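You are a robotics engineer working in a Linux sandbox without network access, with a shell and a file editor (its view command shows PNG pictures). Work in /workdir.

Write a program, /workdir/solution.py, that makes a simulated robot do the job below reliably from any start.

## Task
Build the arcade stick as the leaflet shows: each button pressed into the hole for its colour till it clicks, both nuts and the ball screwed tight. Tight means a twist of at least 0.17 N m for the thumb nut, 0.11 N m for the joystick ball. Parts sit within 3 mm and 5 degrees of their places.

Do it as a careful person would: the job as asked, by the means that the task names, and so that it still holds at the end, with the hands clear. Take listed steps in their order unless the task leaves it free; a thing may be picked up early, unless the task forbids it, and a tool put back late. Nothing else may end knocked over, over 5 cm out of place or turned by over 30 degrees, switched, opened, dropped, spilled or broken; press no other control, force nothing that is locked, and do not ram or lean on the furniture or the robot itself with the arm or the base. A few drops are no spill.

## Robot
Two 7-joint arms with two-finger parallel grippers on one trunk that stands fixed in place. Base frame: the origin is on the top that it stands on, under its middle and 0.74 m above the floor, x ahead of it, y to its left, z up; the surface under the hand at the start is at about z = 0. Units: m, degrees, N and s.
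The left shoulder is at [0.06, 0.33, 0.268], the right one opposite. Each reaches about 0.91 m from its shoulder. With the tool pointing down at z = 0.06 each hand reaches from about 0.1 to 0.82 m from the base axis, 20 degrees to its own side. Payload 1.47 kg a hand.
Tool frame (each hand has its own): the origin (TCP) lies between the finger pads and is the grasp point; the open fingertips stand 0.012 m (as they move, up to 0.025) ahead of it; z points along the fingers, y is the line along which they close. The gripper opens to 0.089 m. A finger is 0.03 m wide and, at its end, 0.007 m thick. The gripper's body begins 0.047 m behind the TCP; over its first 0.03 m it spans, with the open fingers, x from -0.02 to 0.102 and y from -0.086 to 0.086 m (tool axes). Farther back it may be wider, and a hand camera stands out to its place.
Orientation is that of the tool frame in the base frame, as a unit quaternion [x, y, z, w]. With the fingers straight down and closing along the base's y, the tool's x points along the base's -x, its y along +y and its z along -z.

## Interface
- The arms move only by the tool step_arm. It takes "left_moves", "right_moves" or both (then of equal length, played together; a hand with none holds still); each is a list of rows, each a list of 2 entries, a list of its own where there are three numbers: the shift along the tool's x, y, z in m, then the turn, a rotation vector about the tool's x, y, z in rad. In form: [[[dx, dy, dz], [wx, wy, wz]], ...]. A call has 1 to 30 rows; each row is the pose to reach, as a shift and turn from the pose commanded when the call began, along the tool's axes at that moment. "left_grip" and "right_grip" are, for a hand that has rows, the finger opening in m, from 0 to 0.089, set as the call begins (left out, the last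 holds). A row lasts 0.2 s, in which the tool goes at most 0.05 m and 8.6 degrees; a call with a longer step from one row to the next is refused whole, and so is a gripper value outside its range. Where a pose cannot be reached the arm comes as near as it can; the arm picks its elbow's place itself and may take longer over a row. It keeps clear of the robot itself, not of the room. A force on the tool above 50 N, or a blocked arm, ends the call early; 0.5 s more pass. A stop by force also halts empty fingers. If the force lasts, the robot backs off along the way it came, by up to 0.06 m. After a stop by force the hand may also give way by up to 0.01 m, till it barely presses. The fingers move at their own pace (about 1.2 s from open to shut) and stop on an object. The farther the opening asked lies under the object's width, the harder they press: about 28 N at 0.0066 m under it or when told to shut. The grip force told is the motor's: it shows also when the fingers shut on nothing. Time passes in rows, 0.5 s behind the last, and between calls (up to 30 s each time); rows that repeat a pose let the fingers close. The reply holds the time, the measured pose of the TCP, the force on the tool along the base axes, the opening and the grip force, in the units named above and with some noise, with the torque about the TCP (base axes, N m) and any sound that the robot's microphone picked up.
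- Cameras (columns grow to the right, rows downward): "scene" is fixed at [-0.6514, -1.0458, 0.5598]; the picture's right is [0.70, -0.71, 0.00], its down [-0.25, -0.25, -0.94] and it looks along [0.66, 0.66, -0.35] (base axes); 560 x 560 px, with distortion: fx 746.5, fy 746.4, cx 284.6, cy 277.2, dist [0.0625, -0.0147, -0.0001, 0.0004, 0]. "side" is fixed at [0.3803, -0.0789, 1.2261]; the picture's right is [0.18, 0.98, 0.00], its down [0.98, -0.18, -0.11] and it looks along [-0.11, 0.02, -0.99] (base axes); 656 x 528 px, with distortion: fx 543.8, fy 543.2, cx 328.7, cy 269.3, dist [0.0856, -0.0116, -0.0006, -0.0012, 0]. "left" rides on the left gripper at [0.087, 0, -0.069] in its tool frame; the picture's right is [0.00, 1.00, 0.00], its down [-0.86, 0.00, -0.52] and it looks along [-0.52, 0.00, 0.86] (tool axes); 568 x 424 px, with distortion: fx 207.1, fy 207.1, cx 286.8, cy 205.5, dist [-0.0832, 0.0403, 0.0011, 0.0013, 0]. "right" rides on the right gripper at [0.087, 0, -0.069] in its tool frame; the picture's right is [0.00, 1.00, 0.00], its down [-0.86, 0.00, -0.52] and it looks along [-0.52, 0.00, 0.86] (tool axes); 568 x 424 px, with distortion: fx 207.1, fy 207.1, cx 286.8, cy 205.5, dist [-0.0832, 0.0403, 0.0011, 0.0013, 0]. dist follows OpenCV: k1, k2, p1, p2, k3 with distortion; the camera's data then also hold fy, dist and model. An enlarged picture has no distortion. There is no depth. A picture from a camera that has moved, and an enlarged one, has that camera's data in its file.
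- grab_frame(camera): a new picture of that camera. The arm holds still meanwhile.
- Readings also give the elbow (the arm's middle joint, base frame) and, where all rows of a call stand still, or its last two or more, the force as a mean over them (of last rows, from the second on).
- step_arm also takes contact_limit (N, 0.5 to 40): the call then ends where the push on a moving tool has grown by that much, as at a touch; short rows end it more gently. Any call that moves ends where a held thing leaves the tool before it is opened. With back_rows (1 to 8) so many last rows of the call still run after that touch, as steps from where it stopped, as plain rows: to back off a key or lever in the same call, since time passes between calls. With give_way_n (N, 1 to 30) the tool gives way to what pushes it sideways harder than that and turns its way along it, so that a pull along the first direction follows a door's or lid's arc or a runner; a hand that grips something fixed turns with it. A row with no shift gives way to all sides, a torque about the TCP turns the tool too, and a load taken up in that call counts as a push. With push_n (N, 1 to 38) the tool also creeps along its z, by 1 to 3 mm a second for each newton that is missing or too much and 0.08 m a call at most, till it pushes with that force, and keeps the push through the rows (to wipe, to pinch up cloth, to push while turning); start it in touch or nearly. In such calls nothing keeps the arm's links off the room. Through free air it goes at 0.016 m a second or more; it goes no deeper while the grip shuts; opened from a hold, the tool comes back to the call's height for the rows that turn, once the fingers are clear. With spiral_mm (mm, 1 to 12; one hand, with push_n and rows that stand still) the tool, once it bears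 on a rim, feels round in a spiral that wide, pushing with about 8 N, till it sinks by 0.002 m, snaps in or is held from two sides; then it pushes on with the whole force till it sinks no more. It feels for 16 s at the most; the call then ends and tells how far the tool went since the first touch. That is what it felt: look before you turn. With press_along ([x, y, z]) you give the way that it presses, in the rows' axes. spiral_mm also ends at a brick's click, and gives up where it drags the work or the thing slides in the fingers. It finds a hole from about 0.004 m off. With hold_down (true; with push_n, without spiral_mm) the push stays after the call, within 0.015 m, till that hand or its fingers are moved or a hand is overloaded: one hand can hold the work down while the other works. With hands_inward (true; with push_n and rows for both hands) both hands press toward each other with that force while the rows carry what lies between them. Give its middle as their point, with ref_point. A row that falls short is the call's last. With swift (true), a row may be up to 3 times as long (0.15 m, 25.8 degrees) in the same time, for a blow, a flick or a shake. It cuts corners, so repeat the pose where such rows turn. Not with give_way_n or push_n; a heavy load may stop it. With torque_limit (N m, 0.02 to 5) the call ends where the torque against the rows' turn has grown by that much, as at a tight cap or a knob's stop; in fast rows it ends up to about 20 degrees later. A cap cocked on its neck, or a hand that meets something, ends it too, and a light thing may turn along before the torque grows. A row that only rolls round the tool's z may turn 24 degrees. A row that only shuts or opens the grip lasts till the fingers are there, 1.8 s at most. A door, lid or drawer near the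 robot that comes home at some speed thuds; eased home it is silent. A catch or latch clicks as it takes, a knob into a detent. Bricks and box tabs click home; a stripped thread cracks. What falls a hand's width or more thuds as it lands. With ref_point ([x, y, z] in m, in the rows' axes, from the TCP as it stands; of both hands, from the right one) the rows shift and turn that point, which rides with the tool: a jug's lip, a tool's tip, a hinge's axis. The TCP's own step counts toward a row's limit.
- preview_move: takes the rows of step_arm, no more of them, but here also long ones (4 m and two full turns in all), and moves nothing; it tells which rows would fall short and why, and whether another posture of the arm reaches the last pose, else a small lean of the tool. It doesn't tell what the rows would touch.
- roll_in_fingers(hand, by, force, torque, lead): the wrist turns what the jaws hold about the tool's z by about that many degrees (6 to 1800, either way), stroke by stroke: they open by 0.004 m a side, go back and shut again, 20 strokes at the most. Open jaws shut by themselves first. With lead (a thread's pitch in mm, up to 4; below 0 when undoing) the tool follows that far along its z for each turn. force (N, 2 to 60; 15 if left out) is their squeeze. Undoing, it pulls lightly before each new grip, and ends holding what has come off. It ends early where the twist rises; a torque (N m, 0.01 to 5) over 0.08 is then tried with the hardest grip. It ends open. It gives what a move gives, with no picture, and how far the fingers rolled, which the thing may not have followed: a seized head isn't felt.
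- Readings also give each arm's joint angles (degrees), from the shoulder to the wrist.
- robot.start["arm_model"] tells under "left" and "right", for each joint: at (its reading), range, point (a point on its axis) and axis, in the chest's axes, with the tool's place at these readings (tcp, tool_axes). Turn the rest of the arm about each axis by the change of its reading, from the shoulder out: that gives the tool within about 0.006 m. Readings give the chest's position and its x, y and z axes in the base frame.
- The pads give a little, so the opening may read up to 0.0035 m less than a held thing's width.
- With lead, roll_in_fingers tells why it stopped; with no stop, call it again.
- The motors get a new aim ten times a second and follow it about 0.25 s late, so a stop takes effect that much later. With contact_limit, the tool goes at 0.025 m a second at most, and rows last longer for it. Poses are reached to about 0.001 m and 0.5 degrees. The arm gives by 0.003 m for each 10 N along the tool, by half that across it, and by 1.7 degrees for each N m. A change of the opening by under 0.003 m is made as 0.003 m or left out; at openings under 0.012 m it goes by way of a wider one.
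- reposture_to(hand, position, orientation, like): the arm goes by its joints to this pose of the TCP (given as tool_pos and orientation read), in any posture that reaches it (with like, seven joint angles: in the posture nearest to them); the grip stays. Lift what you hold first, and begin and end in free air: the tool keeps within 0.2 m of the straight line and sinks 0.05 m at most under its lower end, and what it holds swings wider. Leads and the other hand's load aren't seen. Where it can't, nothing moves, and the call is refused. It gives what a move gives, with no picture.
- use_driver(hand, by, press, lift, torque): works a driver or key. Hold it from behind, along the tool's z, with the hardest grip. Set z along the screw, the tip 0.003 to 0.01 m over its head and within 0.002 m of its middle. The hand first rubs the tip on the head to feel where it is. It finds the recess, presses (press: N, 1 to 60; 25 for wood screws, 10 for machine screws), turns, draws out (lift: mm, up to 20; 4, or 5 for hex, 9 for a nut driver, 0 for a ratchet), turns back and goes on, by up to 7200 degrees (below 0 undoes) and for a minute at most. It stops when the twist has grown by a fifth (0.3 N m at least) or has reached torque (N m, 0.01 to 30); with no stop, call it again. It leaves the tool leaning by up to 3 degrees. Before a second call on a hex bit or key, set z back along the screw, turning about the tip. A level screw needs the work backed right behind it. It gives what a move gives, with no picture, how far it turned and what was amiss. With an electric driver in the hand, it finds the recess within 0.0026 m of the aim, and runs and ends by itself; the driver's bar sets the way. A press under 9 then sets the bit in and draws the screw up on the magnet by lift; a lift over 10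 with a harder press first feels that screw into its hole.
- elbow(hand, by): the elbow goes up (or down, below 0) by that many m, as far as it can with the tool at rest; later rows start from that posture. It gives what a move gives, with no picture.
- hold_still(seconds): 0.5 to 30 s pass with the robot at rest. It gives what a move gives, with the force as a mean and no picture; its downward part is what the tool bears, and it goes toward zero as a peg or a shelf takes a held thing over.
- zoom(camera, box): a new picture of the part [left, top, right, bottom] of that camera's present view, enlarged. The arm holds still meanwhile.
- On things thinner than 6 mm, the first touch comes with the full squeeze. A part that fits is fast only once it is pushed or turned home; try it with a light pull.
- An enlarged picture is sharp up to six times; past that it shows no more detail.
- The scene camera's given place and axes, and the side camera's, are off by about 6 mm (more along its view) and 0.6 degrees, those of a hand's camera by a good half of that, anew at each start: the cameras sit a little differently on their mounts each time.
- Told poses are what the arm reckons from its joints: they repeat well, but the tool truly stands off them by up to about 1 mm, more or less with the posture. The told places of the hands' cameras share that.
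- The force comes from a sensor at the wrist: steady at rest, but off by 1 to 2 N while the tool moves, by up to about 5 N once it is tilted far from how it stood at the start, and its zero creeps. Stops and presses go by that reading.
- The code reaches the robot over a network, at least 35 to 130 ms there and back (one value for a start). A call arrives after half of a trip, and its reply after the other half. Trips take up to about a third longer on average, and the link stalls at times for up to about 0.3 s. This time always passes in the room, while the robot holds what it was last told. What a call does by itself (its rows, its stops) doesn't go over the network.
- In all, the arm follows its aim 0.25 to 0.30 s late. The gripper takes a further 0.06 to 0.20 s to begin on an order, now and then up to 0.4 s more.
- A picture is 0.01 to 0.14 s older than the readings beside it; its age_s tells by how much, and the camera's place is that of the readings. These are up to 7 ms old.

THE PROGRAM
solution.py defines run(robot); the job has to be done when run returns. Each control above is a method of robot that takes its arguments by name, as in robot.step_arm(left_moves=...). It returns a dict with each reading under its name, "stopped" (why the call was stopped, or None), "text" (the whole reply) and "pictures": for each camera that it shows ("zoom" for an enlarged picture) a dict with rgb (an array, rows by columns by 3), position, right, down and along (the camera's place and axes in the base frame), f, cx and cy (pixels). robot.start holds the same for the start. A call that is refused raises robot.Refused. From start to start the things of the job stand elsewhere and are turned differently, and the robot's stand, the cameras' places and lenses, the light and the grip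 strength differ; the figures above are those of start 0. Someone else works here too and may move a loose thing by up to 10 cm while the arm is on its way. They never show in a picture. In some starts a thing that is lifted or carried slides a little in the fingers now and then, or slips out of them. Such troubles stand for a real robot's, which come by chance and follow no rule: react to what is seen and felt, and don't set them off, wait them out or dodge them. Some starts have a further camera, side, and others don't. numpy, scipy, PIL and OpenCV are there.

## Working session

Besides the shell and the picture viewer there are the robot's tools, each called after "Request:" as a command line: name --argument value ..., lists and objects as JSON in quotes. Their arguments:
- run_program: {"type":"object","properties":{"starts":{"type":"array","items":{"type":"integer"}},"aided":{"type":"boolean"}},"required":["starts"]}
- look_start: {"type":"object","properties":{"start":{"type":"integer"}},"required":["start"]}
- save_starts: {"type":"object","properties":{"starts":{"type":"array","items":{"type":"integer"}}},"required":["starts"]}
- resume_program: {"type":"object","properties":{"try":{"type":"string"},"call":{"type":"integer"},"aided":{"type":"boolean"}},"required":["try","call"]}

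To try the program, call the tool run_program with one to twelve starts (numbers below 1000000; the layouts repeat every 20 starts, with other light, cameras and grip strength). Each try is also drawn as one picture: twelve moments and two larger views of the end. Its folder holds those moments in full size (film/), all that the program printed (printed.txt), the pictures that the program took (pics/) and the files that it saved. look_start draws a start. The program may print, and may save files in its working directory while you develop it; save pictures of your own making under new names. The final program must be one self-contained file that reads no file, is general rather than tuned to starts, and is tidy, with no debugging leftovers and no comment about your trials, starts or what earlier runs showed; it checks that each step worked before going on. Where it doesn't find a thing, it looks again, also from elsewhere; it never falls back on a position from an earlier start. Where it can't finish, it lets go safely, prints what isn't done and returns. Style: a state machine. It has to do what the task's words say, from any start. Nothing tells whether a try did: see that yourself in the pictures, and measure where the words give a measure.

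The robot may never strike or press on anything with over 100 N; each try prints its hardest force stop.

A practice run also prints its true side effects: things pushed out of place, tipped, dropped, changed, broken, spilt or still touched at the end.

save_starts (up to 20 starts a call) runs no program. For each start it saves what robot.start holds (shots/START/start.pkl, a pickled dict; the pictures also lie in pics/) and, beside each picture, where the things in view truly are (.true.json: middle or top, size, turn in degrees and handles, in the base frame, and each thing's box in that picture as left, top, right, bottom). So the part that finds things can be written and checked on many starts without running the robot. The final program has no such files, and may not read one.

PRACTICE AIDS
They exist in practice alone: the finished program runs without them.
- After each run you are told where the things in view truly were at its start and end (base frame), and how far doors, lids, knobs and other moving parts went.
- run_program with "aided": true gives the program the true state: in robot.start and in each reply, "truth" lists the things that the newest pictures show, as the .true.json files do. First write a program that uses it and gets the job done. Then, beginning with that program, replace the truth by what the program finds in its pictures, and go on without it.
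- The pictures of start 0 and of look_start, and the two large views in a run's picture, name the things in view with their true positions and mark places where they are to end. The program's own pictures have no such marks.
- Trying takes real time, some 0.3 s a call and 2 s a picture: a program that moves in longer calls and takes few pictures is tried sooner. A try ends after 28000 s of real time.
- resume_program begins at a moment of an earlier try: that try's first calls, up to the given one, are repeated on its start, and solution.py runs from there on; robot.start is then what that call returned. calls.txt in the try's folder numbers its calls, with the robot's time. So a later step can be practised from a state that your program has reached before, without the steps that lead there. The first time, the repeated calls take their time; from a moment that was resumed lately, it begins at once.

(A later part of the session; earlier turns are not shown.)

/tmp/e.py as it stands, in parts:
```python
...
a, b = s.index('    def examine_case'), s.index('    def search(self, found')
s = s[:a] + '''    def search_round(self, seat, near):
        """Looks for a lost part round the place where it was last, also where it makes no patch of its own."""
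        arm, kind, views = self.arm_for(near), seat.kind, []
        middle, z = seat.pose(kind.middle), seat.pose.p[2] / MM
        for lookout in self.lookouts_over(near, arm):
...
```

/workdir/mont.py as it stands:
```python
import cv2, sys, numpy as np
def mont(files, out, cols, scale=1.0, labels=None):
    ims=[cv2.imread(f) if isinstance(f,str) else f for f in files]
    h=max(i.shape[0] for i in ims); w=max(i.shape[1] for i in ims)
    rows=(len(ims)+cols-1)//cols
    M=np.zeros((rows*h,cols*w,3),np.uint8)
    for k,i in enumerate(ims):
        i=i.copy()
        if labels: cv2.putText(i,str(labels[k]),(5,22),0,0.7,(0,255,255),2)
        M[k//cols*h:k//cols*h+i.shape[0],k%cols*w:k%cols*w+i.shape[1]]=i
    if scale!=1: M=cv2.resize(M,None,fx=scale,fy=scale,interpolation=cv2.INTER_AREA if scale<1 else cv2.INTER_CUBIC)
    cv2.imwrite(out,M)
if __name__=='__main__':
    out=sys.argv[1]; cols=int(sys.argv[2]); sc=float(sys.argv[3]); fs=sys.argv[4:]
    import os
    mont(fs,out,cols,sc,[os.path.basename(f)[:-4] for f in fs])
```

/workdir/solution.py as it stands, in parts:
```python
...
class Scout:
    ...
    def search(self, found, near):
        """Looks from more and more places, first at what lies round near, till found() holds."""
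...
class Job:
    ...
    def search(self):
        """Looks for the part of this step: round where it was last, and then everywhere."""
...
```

Request:
run_program --starts '[210,211,212,213,214,215,216,217,218,219]'

```text
start 210: the program ran to its end; ended at 1553 s after 1008 calls; force stops 0; side effects: none; picture: runs/076_start210/film.png
truly, at the start (base frame, m): circuit board middle [0.399, 0.414, 0.015], turned 0.0 degrees; joystick unit middle [0.409, 0.209, 0.039], turned 52.0 degrees; button panel middle [0.193, 0.525, 0.026], turned -92.0 degrees; shaft sleeve middle [0.466, -0.099, 0.015], turned 93.0 degrees; dust washer middle [0.382, -0.167, 0.019], turned -90.0 degrees; thumb nut middle [0.463, 0.102, 0.007], turned -178.0 degrees; thumb nut middle [0.313, 0.005, 0.007], turned -131.0 degrees; orange arcade button middle [0.236, -0.24, 0.015], turned -59.0 degrees; teal arcade button middle [0.22, -0.008, 0.015], turned 148.0 degrees; white arcade button middle [0.105, -0.155, 0.015], turned -49.0 degrees; purple arcade button middle [0.51, -0.244, 0.015], turned 16.0 degrees; teal arcade button middle [0.154, -0.025, 0.015], turned 177.0 degrees; purple arcade button middle [0.027, -0.228, 0.015], turned -110.0 degrees; orange arcade button middle [0.068, 0.104, 0.015], turned 61.0 degrees; white arcade button middle [0.089, 0.218, 0.015], turned 4.0 degrees; start button middle [0.41, 0.113, 0.015], turned -174.0 degrees
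truly, at the end (base frame, m): circuit board middle [0.242, 0.163, 0.018], turned -89.0 degrees; joystick unit middle [0.232, 0.289, 0.047], turned 92.0 degrees; button panel middle [0.24, 0.204, 0.048], turned -89.0 degrees; shaft sleeve middle [0.231, 0.289, 0.06], turned 33.0 degrees; dust washer middle [0.232, 0.289, 0.051], turned -11.0 degrees; thumb nut middle [0.181, 0.081, 0.057], turned -19.0 degrees; thumb nut middle [0.301, 0.327, 0.057], turned 22.0 degrees; orange arcade button middle [0.222, 0.143, 0.046], turned -58.0 degrees; teal arcade button middle [0.205, 0.219, 0.046], turned 179.0 degrees; white arcade button middle [0.262, 0.144, 0.046], turned -61.0 degrees; purple arcade button middle [0.256, 0.105, 0.046], turned 90.0 degrees; teal arcade button middle [0.261, 0.182, 0.046], turned -122.0 degrees; purple arcade button middle [0.221, 0.181, 0.046], turned -123.0 degrees; orange arcade button middle [0.245, 0.219, 0.046], turned 106.0 degrees; white arcade button middle [0.216, 0.105, 0.046], turned 35.0 degrees; start button middle [0.292, 0.24, 0.046], turned -143.0 degrees
APPROACH: the left arm finds no way to its place
CARRY: the right arm finds no way to its place
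The arcade stick is built.

start 211: the program ran to its end; ended at 1541 s after 935 calls; force stops 0; side effects: none; picture: runs/076_start211/film.png
truly, at the start (base frame, m): circuit board middle [0.416, -0.02, 0.019], turned 97.0 degrees; joystick unit middle [0.443, -0.178, 0.039], turned -157.0 degrees; button panel middle [0.244, 0.136, 0.026], turned -100.0 degrees; shaft sleeve middle [0.275, -0.375, 0.015], turned 135.0 degrees; dust washer middle [0.408, -0.541, 0.019], turned -87.0 degrees; thumb nut middle [0.154, -0.449, 0.007], turned 43.0 degrees; thumb nut middle [0.309, -0.466, 0.007], turned -104.0 degrees; orange arcade button middle [0.503, -0.334, 0.015], turned 92.0 degrees; teal arcade button middle [0.221, -0.426, 0.015], turned -52.0 degrees; white arcade button middle [0.426, -0.71, 0.015], turned -38.0 degrees; purple arcade button middle [0.292, -0.676, 0.015], turned 111.0 degrees; teal arcade button middle [0.024, -0.625, 0.015], turned -64.0 degrees; purple arcade button middle [0.094, -0.151, 0.015], turned 65.0 degrees; orange arcade button middle [0.192, -0.693, 0.015], turned -34.0 degrees; white arcade button middle [0.072, -0.487, 0.015], turned -54.0 degrees; start button middle [0.524, -0.537, 0.015], turned 21.0 degrees
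truly, at the end (base frame, m): circuit board middle [0.265, -0.243, 0.018], turned -89.0 degrees; joystick unit middle [0.255, -0.118, 0.047], turned -178.0 degrees; button panel middle [0.265, -0.204, 0.048], turned -89.0 degrees; shaft sleeve middle [0.255, -0.119, 0.06], turned -87.0 degrees; dust washer middle [0.256, -0.119, 0.051], turned -13.0 degrees; thumb nut middle [0.204, -0.326, 0.057], turned 165.0 degrees; thumb nut middle [0.325, -0.08, 0.057], turned -14.0 degrees; orange arcade button middle [0.245, -0.265, 0.046], turned 93.0 degrees; teal arcade button middle [0.285, -0.226, 0.046], turned -7.0 degrees; white arcade button middle [0.285, -0.264, 0.046], turned 77.0 degrees; purple arcade button middle [0.28, -0.302, 0.046], turned -144.0 degrees; teal arcade button middle [0.229, -0.189, 0.046], turned -179.0 degrees; purple arcade button middle [0.245, -0.227, 0.046], turned 126.0 degrees; orange arcade button middle [0.269, -0.189, 0.046], turned 41.0 degrees; white arcade button middle [0.24, -0.303, 0.046], turned 66.0 degrees; start button middle [0.316, -0.168, 0.046], turned 81.0 degrees
MAKE_ROOM: the right hand was stopped short: out of reach
APPROACH: the right hand was stopped short: out of reach
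CARRY: the right hand was stopped short: stopped in row 8 (right hand): the held thing left the tool; the commanded pose is now the measured one
CARRY: the right hand was stopped short: stopped in row 9 (right hand): the held thing left the tool; the commanded pose is now the measured one
The arcade stick is built.

start 212: the program ran to its end; ended at 1298 s after 823 calls; force stops 0; side effects: none; picture: runs/076_start212/film.png
truly, at the start (base frame, m): circuit board middle [0.51, 0.417, 0.017], turned 86.0 degrees; joystick unit middle [0.51, 0.215, 0.039], turned 5.0 degrees; button panel middle [0.255, 0.452, 0.026], turned -73.0 degrees; shaft sleeve middle [0.304, -0.078, 0.015], turned -155.0 degrees; dust washer middle [0.454, -0.275, 0.019], turned -90.0 degrees; thumb nut middle [0.419, -0.387, 0.007], turned 107.0 degrees; thumb nut middle [0.394, -0.096, 0.007], turned -163.0 degrees; orange arcade button middle [0.289, -0.345, 0.015], turned -110.0 degrees; teal arcade button middle [0.134, 0.059, 0.015], turned -165.0 degrees; white arcade button middle [0.297, -0.222, 0.015], turned 16.0 degrees; purple arcade button middle [0.587, -0.241, 0.015], turned -1.0 degrees; teal arcade button middle [0.546, -0.097, 0.015], turned 60.0 degrees; purple arcade button middle [0.447, 0.093, 0.015], turned -134.0 degrees; orange arcade button middle [0.222, -0.084, 0.015], turned 57.0 degrees; white arcade button middle [0.356, -0.197, 0.015], turned 99.0 degrees; start button middle [0.517, -0.214, 0.015], turned -15.0 degrees
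truly, at the end (base frame, m): circuit board middle [0.297, 0.058, 0.018], turned -90.0 degrees; joystick unit middle [0.288, 0.183, 0.047], turned 91.0 degrees; button panel middle [0.297, 0.099, 0.048], turned -90.0 degrees; shaft sleeve middle [0.288, 0.183, 0.06], turned -94.0 degrees; dust washer middle [0.288, 0.184, 0.051], turned -15.0 degrees; thumb nut middle [0.235, -0.024, 0.057], turned -124.0 degrees; thumb nut middle [0.358, 0.221, 0.057], turned -65.0 degrees; orange arcade button middle [0.302, 0.114, 0.046], turned -35.0 degrees; teal arcade button middle [0.317, 0.076, 0.046], turned -165.0 degrees; white arcade button middle [0.317, 0.038, 0.046], turned 61.0 degrees; purple arcade button middle [0.311, 0.0, 0.046], turned 74.0 degrees; teal arcade button middle [0.262, 0.114, 0.046], turned -75.0 degrees; purple arcade button middle [0.277, 0.076, 0.046], turned -44.0 degrees; orange arcade button middle [0.277, 0.038, 0.046], turned 72.0 degrees; white arcade button middle [0.271, 0.0, 0.046], turned -171.0 degrees; start button middle [0.349, 0.134, 0.046], turned 75.0 degrees
PICK: the fingers did not close on the board as meant
The arcade stick is built.

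start 213: the program ran to its end; ended at 1304 s after 836 calls; force stops 0; side effects: none; picture: runs/076_start213/film.png
truly, at the start (base frame, m): circuit board middle [0.496, 0.359, 0.019], turned -76.0 degrees; joystick unit middle [0.484, 0.128, 0.039], turned -139.0 degrees; button panel middle [0.298, 0.502, 0.026], turned -98.0 degrees; shaft sleeve middle [0.456, -0.115, 0.023], turned -132.0 degrees; dust washer middle [0.454, -0.225, 0.019], turned -90.0 degrees; thumb nut middle [0.47, -0.29, 0.007], turned -59.0 degrees; thumb nut middle [0.491, 0.045, 0.007], turned -80.0 degrees; orange arcade button middle [0.108, -0.004, 0.015], turned -65.0 degrees; teal arcade button middle [0.269, -0.097, 0.015], turned -67.0 degrees; white arcade button middle [0.31, -0.3, 0.015], turned 66.0 degrees; purple arcade button middle [0.36, -0.18, 0.015], turned -61.0 degrees; teal arcade button middle [0.4, -0.308, 0.015], turned 53.0 degrees; purple arcade button middle [0.594, -0.129, 0.015], turned 114.0 degrees; orange arcade button middle [0.171, 0.167, 0.015], turned 116.0 degrees; white arcade button middle [0.123, -0.166, 0.015], turned -60.0 degrees; start button middle [0.363, -0.056, 0.015], turned 142.0 degrees
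truly, at the end (base frame, m): circuit board middle [0.299, 0.109, 0.018], turned -90.0 degrees; joystick unit middle [0.29, 0.235, 0.047], turned -88.0 degrees; button panel middle [0.298, 0.15, 0.048], turned -89.0 degrees; shaft sleeve middle [0.29, 0.235, 0.06], turned -131.0 degrees; dust washer middle [0.29, 0.235, 0.051], turned -60.0 degrees; thumb nut middle [0.237, 0.027, 0.057], turned 14.0 degrees; thumb nut middle [0.359, 0.272, 0.057], turned 81.0 degrees; orange arcade button middle [0.303, 0.165, 0.046], turned -50.0 degrees; teal arcade button middle [0.319, 0.127, 0.046], turned -52.0 degrees; white arcade button middle [0.319, 0.089, 0.046], turned 126.0 degrees; purple arcade button middle [0.313, 0.051, 0.046], turned -16.0 degrees; teal arcade button middle [0.263, 0.164, 0.046], turned 68.0 degrees; purple arcade button middle [0.279, 0.126, 0.046], turned -141.0 degrees; orange arcade button middle [0.279, 0.088, 0.046], turned 132.0 degrees; white arcade button middle [0.273, 0.05, 0.046], turned 30.0 degrees; start button middle [0.35, 0.185, 0.046], turned 157.0 degrees
The arcade stick is built.

start 214: the program ran to its end; ended at 1283 s after 790 calls; force stops 0; side effects: none; picture: runs/076_start214/film.png
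truly, at the start (base frame, m): circuit board middle [0.461, 0.596, 0.018], turned -104.0 degrees; joystick unit middle [0.487, 0.309, 0.039], turned -7.0 degrees; button panel middle [0.219, 0.571, 0.026], turned -75.0 degrees; shaft sleeve middle [0.475, 0.242, 0.015], turned 103.0 degrees; dust washer middle [0.473, -0.124, 0.019], turned -87.0 degrees; thumb nut middle [0.474, 0.162, 0.007], turned -57.0 degrees; thumb nut middle [0.342, 0.039, 0.007], turned 72.0 degrees; orange arcade button middle [0.544, -0.018, 0.015], turned 22.0 degrees; teal arcade button middle [0.275, -0.034, 0.015], turned 174.0 degrees; white arcade button middle [0.332, -0.07, 0.015], turned 61.0 degrees; purple arcade button middle [0.157, 0.12, 0.015], turned -46.0 degrees; teal arcade button middle [0.326, -0.189, 0.015], turned 120.0 degrees; purple arcade button middle [0.274, 0.035, 0.015], turned 81.0 degrees; orange arcade button middle [0.199, -0.179, 0.015], turned -58.0 degrees; white arcade button middle [0.046, 0.11, 0.015], turned -56.0 degrees; start button middle [0.187, -0.096, 0.015], turned 43.0 degrees
truly, at the end (base frame, m): circuit board middle [0.29, 0.213, 0.018], turned -90.0 degrees; joystick unit middle [0.282, 0.338, 0.047], turned 1.0 degrees; button panel middle [0.29, 0.252, 0.048], turned -90.0 degrees; shaft sleeve middle [0.282, 0.337, 0.06], turned 59.0 degrees; dust washer middle [0.282, 0.338, 0.051], turned 49.0 degrees; thumb nut middle [0.228, 0.13, 0.057], turned 21.0 degrees; thumb nut middle [0.352, 0.374, 0.057], turned -88.0 degrees; orange arcade button middle [0.27, 0.191, 0.046], turned -68.0 degrees; teal arcade button middle [0.31, 0.229, 0.046], turned -171.0 degrees; white arcade button middle [0.31, 0.191, 0.046], turned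 2.0 degrees; purple arcade button middle [0.27, 0.229, 0.046], turned -16.0 degrees; teal arcade button middle [0.255, 0.267, 0.046], turned 165.0 degrees; purple arcade button middle [0.304, 0.153, 0.046], turned 96.0 degrees; orange arcade button middle [0.295, 0.267, 0.046], turned 17.0 degrees; white arcade button middle [0.264, 0.153, 0.046], turned -86.0 degrees; start button middle [0.342, 0.287, 0.046], turned 73.0 degrees
The arcade stick is built.

start 215: the program ran to its end; ended at 1409 s after 907 calls; force stops 0; side effects: none; picture: runs/076_start215/film.png
truly, at the start (base frame, m): circuit board middle [0.512, 0.326, 0.007], turned -73.0 degrees; joystick unit middle [0.443, 0.19, 0.039], turned 136.0 degrees; button panel middle [0.203, 0.596, 0.026], turned -68.0 degrees; shaft sleeve middle [0.416, -0.249, 0.015], turned 66.0 degrees; dust washer middle [0.454, -0.125, 0.019], turned -90.0 degrees; thumb nut middle [0.438, 0.078, 0.015], turned 161.0 degrees; thumb nut middle [0.58, -0.132, 0.007], turned -149.0 degrees; orange arcade button middle [0.537, 0.153, 0.015], turned 150.0 degrees; teal arcade button middle [0.269, -0.036, 0.015], turned -73.0 degrees; white arcade button middle [0.124, 0.17, 0.015], turned 35.0 degrees; purple arcade button middle [0.533, 0.037, 0.015], turned -168.0 degrees; teal arcade button middle [0.251, -0.135, 0.015], turned 9.0 degrees; purple arcade button middle [0.193, -0.226, 0.015], turned -95.0 degrees; orange arcade button middle [0.389, -0.124, 0.015], turned 71.0 degrees; white arcade button middle [0.249, 0.034, 0.015], turned 58.0 degrees; start button middle [0.53, -0.025, 0.015], turned 96.0 degrees
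truly, at the end (base frame, m): circuit board middle [0.291, 0.212, 0.018], turned -90.0 degrees; joystick unit middle [0.283, 0.337, 0.047], turned -89.0 degrees; button panel middle [0.291, 0.252, 0.048], turned -91.0 degrees; shaft sleeve middle [0.283, 0.337, 0.06], turned 140.0 degrees; dust washer middle [0.283, 0.337, 0.051], turned -60.0 degrees; thumb nut middle [0.354, 0.374, 0.057], turned -153.0 degrees; thumb nut middle [0.228, 0.131, 0.057], turned -20.0 degrees; orange arcade button middle [0.271, 0.191, 0.046], turned -135.0 degrees; teal arcade button middle [0.256, 0.267, 0.046], turned -27.0 degrees; white arcade button middle [0.264, 0.153, 0.046], turned 50.0 degrees; purple arcade button middle [0.304, 0.153, 0.046], turned -109.0 degrees; teal arcade button middle [0.311, 0.229, 0.046], turned 38.0 degrees; purple arcade button middle [0.271, 0.229, 0.046], turned -5.0 degrees; orange arcade button middle [0.296, 0.267, 0.046], turned 71.0 degrees; white arcade button middle [0.311, 0.191, 0.046], turned 42.0 degrees; start button middle [0.344, 0.287, 0.046], turned 115.0 degrees
LOCATE: the start button is not where it was
The arcade stick is built.

start 216: the program ran to its end; ended at 1358 s after 857 calls; force stops 0; side effects: none; picture: runs/076_start216/film.png
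truly, at the start (base frame, m): circuit board middle [0.474, 0.466, 0.016], turned 111.0 degrees; joystick unit middle [0.465, 0.169, 0.039], turned -28.0 degrees; button panel middle [0.223, 0.476, 0.026], turned -83.0 degrees; shaft sleeve middle [0.173, 0.017, 0.015], turned 114.0 degrees; dust washer middle [0.454, -0.225, 0.019], turned -90.0 degrees; thumb nut middle [0.397, -0.205, 0.007], turned 125.0 degrees; thumb nut middle [0.583, -0.195, 0.007], turned -142.0 degrees; orange arcade button middle [0.314, -0.115, 0.015], turned -124.0 degrees; teal arcade button middle [0.102, -0.085, 0.015], turned 34.0 degrees; white arcade button middle [0.536, -0.122, 0.015], turned -46.0 degrees; purple arcade button middle [0.085, 0.127, 0.015], turned -121.0 degrees; teal arcade button middle [0.322, -0.21, 0.015], turned -40.0 degrees; purple arcade button middle [0.449, 0.075, 0.015], turned -49.0 degrees; orange arcade button middle [0.545, -0.005, 0.015], turned 40.0 degrees; white arcade button middle [0.139, 0.243, 0.015], turned 148.0 degrees; start button middle [0.389, -0.057, 0.015], turned 133.0 degrees
truly, at the end (base frame, m): circuit board middle [0.296, 0.111, 0.018], turned -89.0 degrees; joystick unit middle [0.287, 0.236, 0.047], turned -88.0 degrees; button panel middle [0.295, 0.15, 0.048], turned -89.0 degrees; shaft sleeve middle [0.286, 0.235, 0.06], turned 118.0 degrees; dust washer middle [0.287, 0.235, 0.051], turned -73.0 degrees; thumb nut middle [0.356, 0.274, 0.057], turned -138.0 degrees; thumb nut middle [0.235, 0.028, 0.057], turned 11.0 degrees; orange arcade button middle [0.3, 0.165, 0.046], turned -63.0 degrees; teal arcade button middle [0.26, 0.165, 0.046], turned -26.0 degrees; white arcade button middle [0.316, 0.09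, 0.046], turned -60.0 degrees; purple arcade button middle [0.275, 0.127, 0.046], turned -165.0 degrees; teal arcade button middle [0.315, 0.128, 0.046], turned 36.0 degrees; purple arcade button middle [0.31, 0.051, 0.046], turned -108.0 degrees; orange arcade button middle [0.276, 0.089, 0.046], turned -35.0 degrees; white arcade button middle [0.27, 0.051, 0.046], turned 119.0 degrees; start button middle [0.347, 0.186, 0.046], turned -122.0 degrees
PICK: the thumb nut does not come up freely
LOCATE: the washer is not where it was
The arcade stick is built.

start 217: the program ran to its end; ended at 1442 s after 894 calls; force stops 0; side effects: none; picture: runs/076_start217/film.png
truly, at the start (base frame, m): circuit board middle [0.507, 0.458, 0.018], turned 179.0 degrees; joystick unit middle [0.135, 0.096, 0.039], turned 3.0 degrees; button panel middle [0.305, 0.497, 0.026], turned -100.0 degrees; shaft sleeve middle [0.215, -0.058, 0.015], turned -173.0 degrees; dust washer middle [0.432, -0.232, 0.019], turned -94.0 degrees; thumb nut middle [0.058, -0.232, 0.007], turned 61.0 degrees; thumb nut middle [0.187, -0.192, 0.007], turned 95.0 degrees; orange arcade button middle [0.476, 0.15, 0.015], turned -148.0 degrees; teal arcade button middle [0.292, -0.125, 0.015], turned -158.0 degrees; white arcade button middle [0.34, -0.263, 0.015], turned -97.0 degrees; purple arcade button middle [0.385, -0.348, 0.015], turned -45.0 degrees; teal arcade button middle [0.113, 0.008, 0.015], turned -161.0 degrees; purple arcade button middle [0.259, -0.043, 0.015], turned 16.0 degrees; orange arcade button middle [0.28, -0.261, 0.015], turned -147.0 degrees; white arcade button middle [0.597, -0.1, 0.015], turned 121.0 degrees; start button middle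 [0.447, 0.047, 0.015], turned 33.0 degrees
truly, at the end (base frame, m): circuit board middle [0.294, 0.113, 0.018], turned -91.0 degrees; joystick unit middle [0.288, 0.239, 0.047], turned 0.0 degrees; button panel middle [0.295, 0.154, 0.048], turned -91.0 degrees; shaft sleeve middle [0.288, 0.239, 0.06], turned -115.0 degrees; dust washer middle [0.288, 0.239, 0.051], turned -54.0 degrees; thumb nut middle [0.23, 0.033, 0.057], turned 15.0 degrees; thumb nut middle [0.358, 0.275, 0.057], turned -106.0 degrees; orange arcade button middle [0.274, 0.093, 0.046], turned -164.0 degrees; teal arcade button middle [0.26, 0.17, 0.046], turned -98.0 degrees; white arcade button middle [0.314, 0.093, 0.046], turned -48.0 degrees; purple arcade button middle [0.307, 0.055, 0.046], turned 29.0 degrees; teal arcade button middle [0.314, 0.131, 0.046], turned -162.0 degrees; purple arcade button middle [0.274, 0.131, 0.046], turned -30.0 degrees; orange arcade button middle [0.3, 0.169, 0.046], turned -88.0 degrees; white arcade button middle [0.267, 0.056, 0.046], turned -61.0 degrees; start button middle [0.347, 0.188, 0.046], turned 152.0 degrees
LOCATE: the white button is not where it was
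The arcade stick is built.

start 218: the program ran to its end; ended at 1539 s after 974 calls; force stops 0; side effects: none; picture: runs/076_start218/film.png
truly, at the start (base frame, m): circuit board middle [0.476, 0.302, 0.007], turned 128.0 degrees; joystick unit middle [0.439, 0.111, 0.039], turned 39.0 degrees; button panel middle [0.255, 0.505, 0.026], turned -74.0 degrees; shaft sleeve middle [0.63, -0.103, 0.015], turned -36.0 degrees; dust washer middle [0.456, -0.253, 0.019], turned -90.0 degrees; thumb nut middle [0.3, -0.19, 0.007], turned -62.0 degrees; thumb nut middle [0.34, -0.056, 0.007], turned -166.0 degrees; orange arcade button middle [0.443, -0.319, 0.015], turned 86.0 degrees; teal arcade button middle [0.319, -0.303, 0.015], turned -51.0 degrees; white arcade button middle [0.086, -0.22, 0.015], turned 136.0 degrees; purple arcade button middle [0.231, -0.121, 0.015], turned 36.0 degrees; teal arcade button middle [0.251, -0.027, 0.015], turned -3.0 degrees; purple arcade button middle [0.551, -0.134, 0.015], turned -88.0 degrees; orange arcade button middle [0.298, -0.107, 0.015], turned 93.0 degrees; white arcade button middle [0.172, -0.204, 0.015], turned -47.0 degrees; start button middle [0.529, 0.174, 0.015], turned 150.0 degrees
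truly, at the end (base frame, m): circuit board middle [0.297, 0.111, 0.018], turned -89.0 degrees; joystick unit middle [0.288, 0.236, 0.047], turned 2.0 degrees; button panel middle [0.297, 0.15, 0.048], turned -89.0 degrees; shaft sleeve middle [0.288, 0.235, 0.06], turned 56.0 degrees; dust washer middle [0.288, 0.235, 0.051], turned -28.0 degrees; thumb nut middle [0.358, 0.273, 0.057], turned 53.0 degrees; thumb nut middle [0.236, 0.028, 0.057], turned -76.0 degrees; orange arcade button middle [0.278, 0.089, 0.046], turned 148.0 degrees; teal arcade button middle [0.262, 0.165, 0.046], turned 92.0 degrees; white arcade button middle [0.272, 0.051, 0.046], turned 123.0 degrees; purple arcade button middle [0.312, 0.051, 0.046], turned 67.0 degrees; teal arcade button middle [0.317, 0.127, 0.046], turned 42.0 degrees; purple arcade button middle [0.277, 0.127, 0.046], turned 3.0 degrees; orange arcade button middle [0.302, 0.165, 0.046], turned 124.0 degrees; white arcade button middle [0.318, 0.089, 0.046], turned -91.0 degrees; start button middle [0.348, 0.186, 0.046], turned -74.0 degrees
LOCATE: the teal button is not where it was
The arcade stick is built.

start 219: the program ran to its end; ended at 1352 s after 860 calls; force stops 0; side effects: none; picture: runs/076_start219/film.png
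truly, at the start (base frame, m): circuit board middle [0.425, 0.487, 0.017], turned 110.0 degrees; joystick unit middle [0.501, 0.17, 0.039], turned 63.0 degrees; button panel middle [0.259, 0.487, 0.026], turned -86.0 degrees; shaft sleeve middle [0.248, -0.144, 0.015], turned 22.0 degrees; dust washer middle [0.454, -0.225, 0.019], turned -90.0 degrees; thumb nut middle [0.297, -0.365, 0.007], turned 144.0 degrees; thumb nut middle [0.286, -0.081, 0.007], turned 142.0 degrees; orange arcade button middle [0.363, -0.281, 0.015], turned 5.0 degrees; teal arcade button middle [0.355, -0.077, 0.015], turned 4.0 degrees; white arcade button middle [0.216, -0.346, 0.015], turned -145.0 degrees; purple arcade button middle [0.55, -0.221, 0.015], turned -153.0 degrees; teal arcade button middle [0.643, -0.158, 0.015], turned 178.0 degrees; purple arcade button middle [0.139, -0.069, 0.015], turned -61.0 degrees; orange arcade button middle [0.33, -0.133, 0.015], turned -91.0 degrees; white arcade button middle [0.435, 0.067, 0.015], turned 14.0 degrees; start button middle [0.139, -0.237, 0.015], turned -156.0 degrees
truly, at the end (base frame, m): circuit board middle [0.297, 0.112, 0.018], turned -89.0 degrees; joystick unit middle [0.286, 0.236, 0.047], turned 92.0 degrees; button panel middle [0.296, 0.151, 0.048], turned -89.0 degrees; shaft sleeve middle [0.286, 0.236, 0.06], turned 67.0 degrees; dust washer middle [0.286, 0.236, 0.051], turned -44.0 degrees; thumb nut middle [0.237, 0.028, 0.057], turned -119.0 degrees; thumb nut middle [0.355, 0.275, 0.057], turned -67.0 degrees; orange arcade button middle [0.301, 0.166, 0.046], turned 35.0 degrees; teal arcade button middle [0.316, 0.128, 0.046], turned 65.0 degrees; white arcade button middle [0.272, 0.051,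 0.046], turned -115.0 degrees; purple arcade button middle [0.276, 0.128, 0.046], turned -123.0 degrees; teal arcade button middle [0.261, 0.165, 0.046], turned -136.0 degrees; purple arcade button middle [0.312, 0.052, 0.046], turned -61.0 degrees; orange arcade button middle [0.277, 0.09, 0.046], turned -45.0 degrees; white arcade button middle [0.317, 0.09, 0.046], turned 30.0 degrees; start button middle [0.347, 0.187, 0.046], turned -64.0 degrees
The arcade stick is built.
```

```bash
cd /workdir && cmp solution.py runs/076_start210/solution.py && cmp solution.py runs/074_start200/solution.py && echo "same file in both batches" && python3 - <<'E'
import glob,re
import numpy as np
from mont import mont
fs=[];ls=[]
for s in range(210,220):
    ps=sorted(glob.glob(f'runs/076_start{s}/pics/*.png'),key=lambda p:int(re.search(r'/(\d+)_[a-z]+\.png',p)[1]))
    fs.append(ps[-1]); ls.append(str(s))
mont(fs,'my/a.png',4,0.5,ls)
# true end x,y in mm: board, joystick, panel, sleeve, washer, 2 nuts, o t w p t p o w, start
T={210:[242,163,232,289,240,204,231,289,232,289,181,81,301,327,222,143,205,219,262,144,256,105,261,182,221,181,245,219,216,105,292,240],
211:[265,-243,255,-118,265,-204,255,-119,256,-119,204,-326,325,-80,245,-265,285,-226,285,-264,280,-302,229,-189,245,-227,269,-189,240,-303,316,-168],
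212:[297,58,288,183,297,99,288,183,288,184,235,-24,358,221,302,114,317,76,317,38,311,0,262,114,277,76,277,38,271,0,349,134],
213:[299,109,290,235,298,150,290,235,290,235,237,27,359,272,303,165,319,127,319,89,313,51,263,164,279,126,279,88,273,50,350,185],
214:[290,213,282,338,290,252,282,337,282,338,228,130,352,374,270,191,310,229,310,191,270,229,255,267,304,153,295,267,264,153,342,287],
215:[291,212,283,337,291,252,283,337,283,337,354,374,228,131,271,191,256,267,264,153,304,153,311,229,271,229,296,267,311,191,344,287],
216:[296,111,287,236,295,150,286,235,287,235,356,274,235,28,300,165,260,165,316,90,275,127,315,128,310,51,276,89,270,51,347,186],
217:[294,113,288,239,295,154,288,239,288,239,230,33,358,275,274,93,260,170,314,93,307,55,314,131,274,131,300,169,267,56,347,188],
218:[297,111,288,236,297,150,288,235,288,235,358,273,236,28,278,89,262,165,272,51,312,51,317,127,277,127,302,165,318,89,348,186],
219:[297,112,286,236,296,151,286,236,286,236,237,28,355,275,301,166,316,128,272,51,276,128,261,165,312,52,277,90,317,90,347,187]}
o=[(-15,5),(61,-20)];t=[(23,20),(-15,-35)];w=[(61,20),(99,-26)];p=[(99,14),(23,-20)];n=[(-122,62),(122,-62)];j=[(-85,-8)]
seats=[[(40,0)],j,[(0,0)],j,j,n,n,o,t,w,p,t,p,o,w,[(-35,52)]]
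for s,v in T.items():
    z=np.array(v[::2])+1j*np.array(v[1::2]); a,b=sorted(z[5:7],key=lambda c:-c.imag)
    r=(a-b)/complex(-244,124); r/=abs(r); loc=(z-(a+b)/2)/r
    print(s,'worst offset mm',round(max(min(abs(l-complex(*c)) for c in cs) for l,cs in zip(loc,seats)),1))
E
grep -c "held thing left" runs/074_start20?/printed.txt runs/076_start21?/printed.txt | grep -v ":0"; grep -n "^TIGHT" solution.py
```

```text
same file in both batches
210 worst offset mm 1.1
211 worst offset mm 1.1
212 worst offset mm 0.9
213 worst offset mm 0.9
214 worst offset mm 1.0
215 worst offset mm 0.9
216 worst offset mm 1.4
217 worst offset mm 1.2
218 worst offset mm 0.8
219 worst offset mm 1.1
runs/074_start201/printed.txt:2
runs/074_start202/printed.txt:1
runs/074_start203/printed.txt:2
runs/074_start204/printed.txt:1
runs/074_start209/printed.txt:1
runs/076_start211/printed.txt:2
738:TIGHT = {THUMB_NUT: 0.25, BALL: 0.17}  # N m, half as much again as the least that is tight
```

View /workdir/my/a.png

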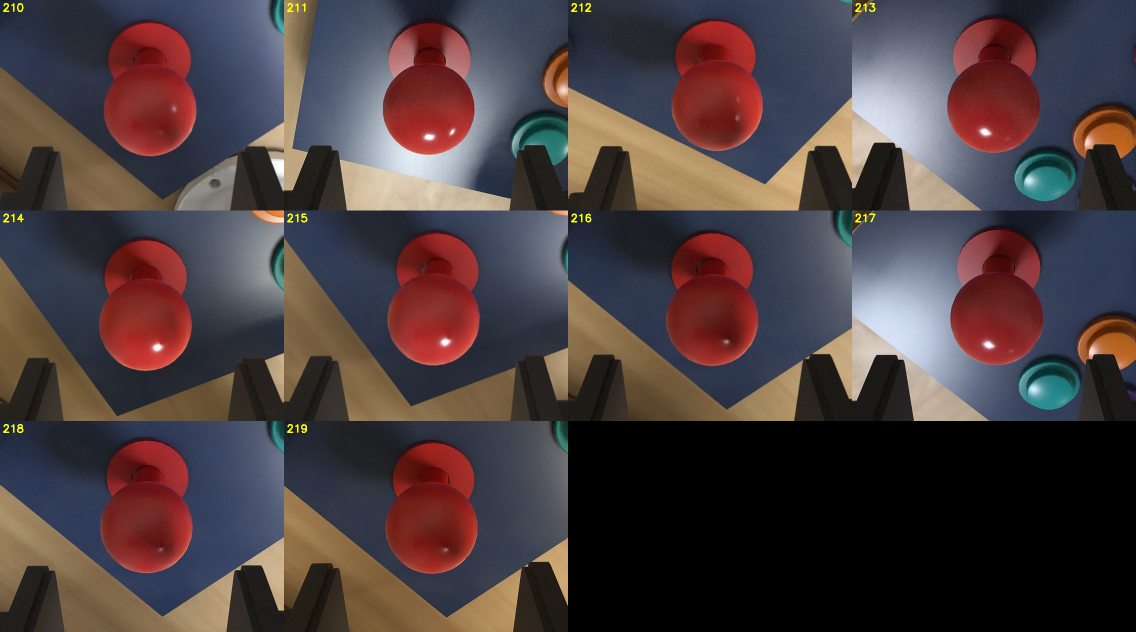

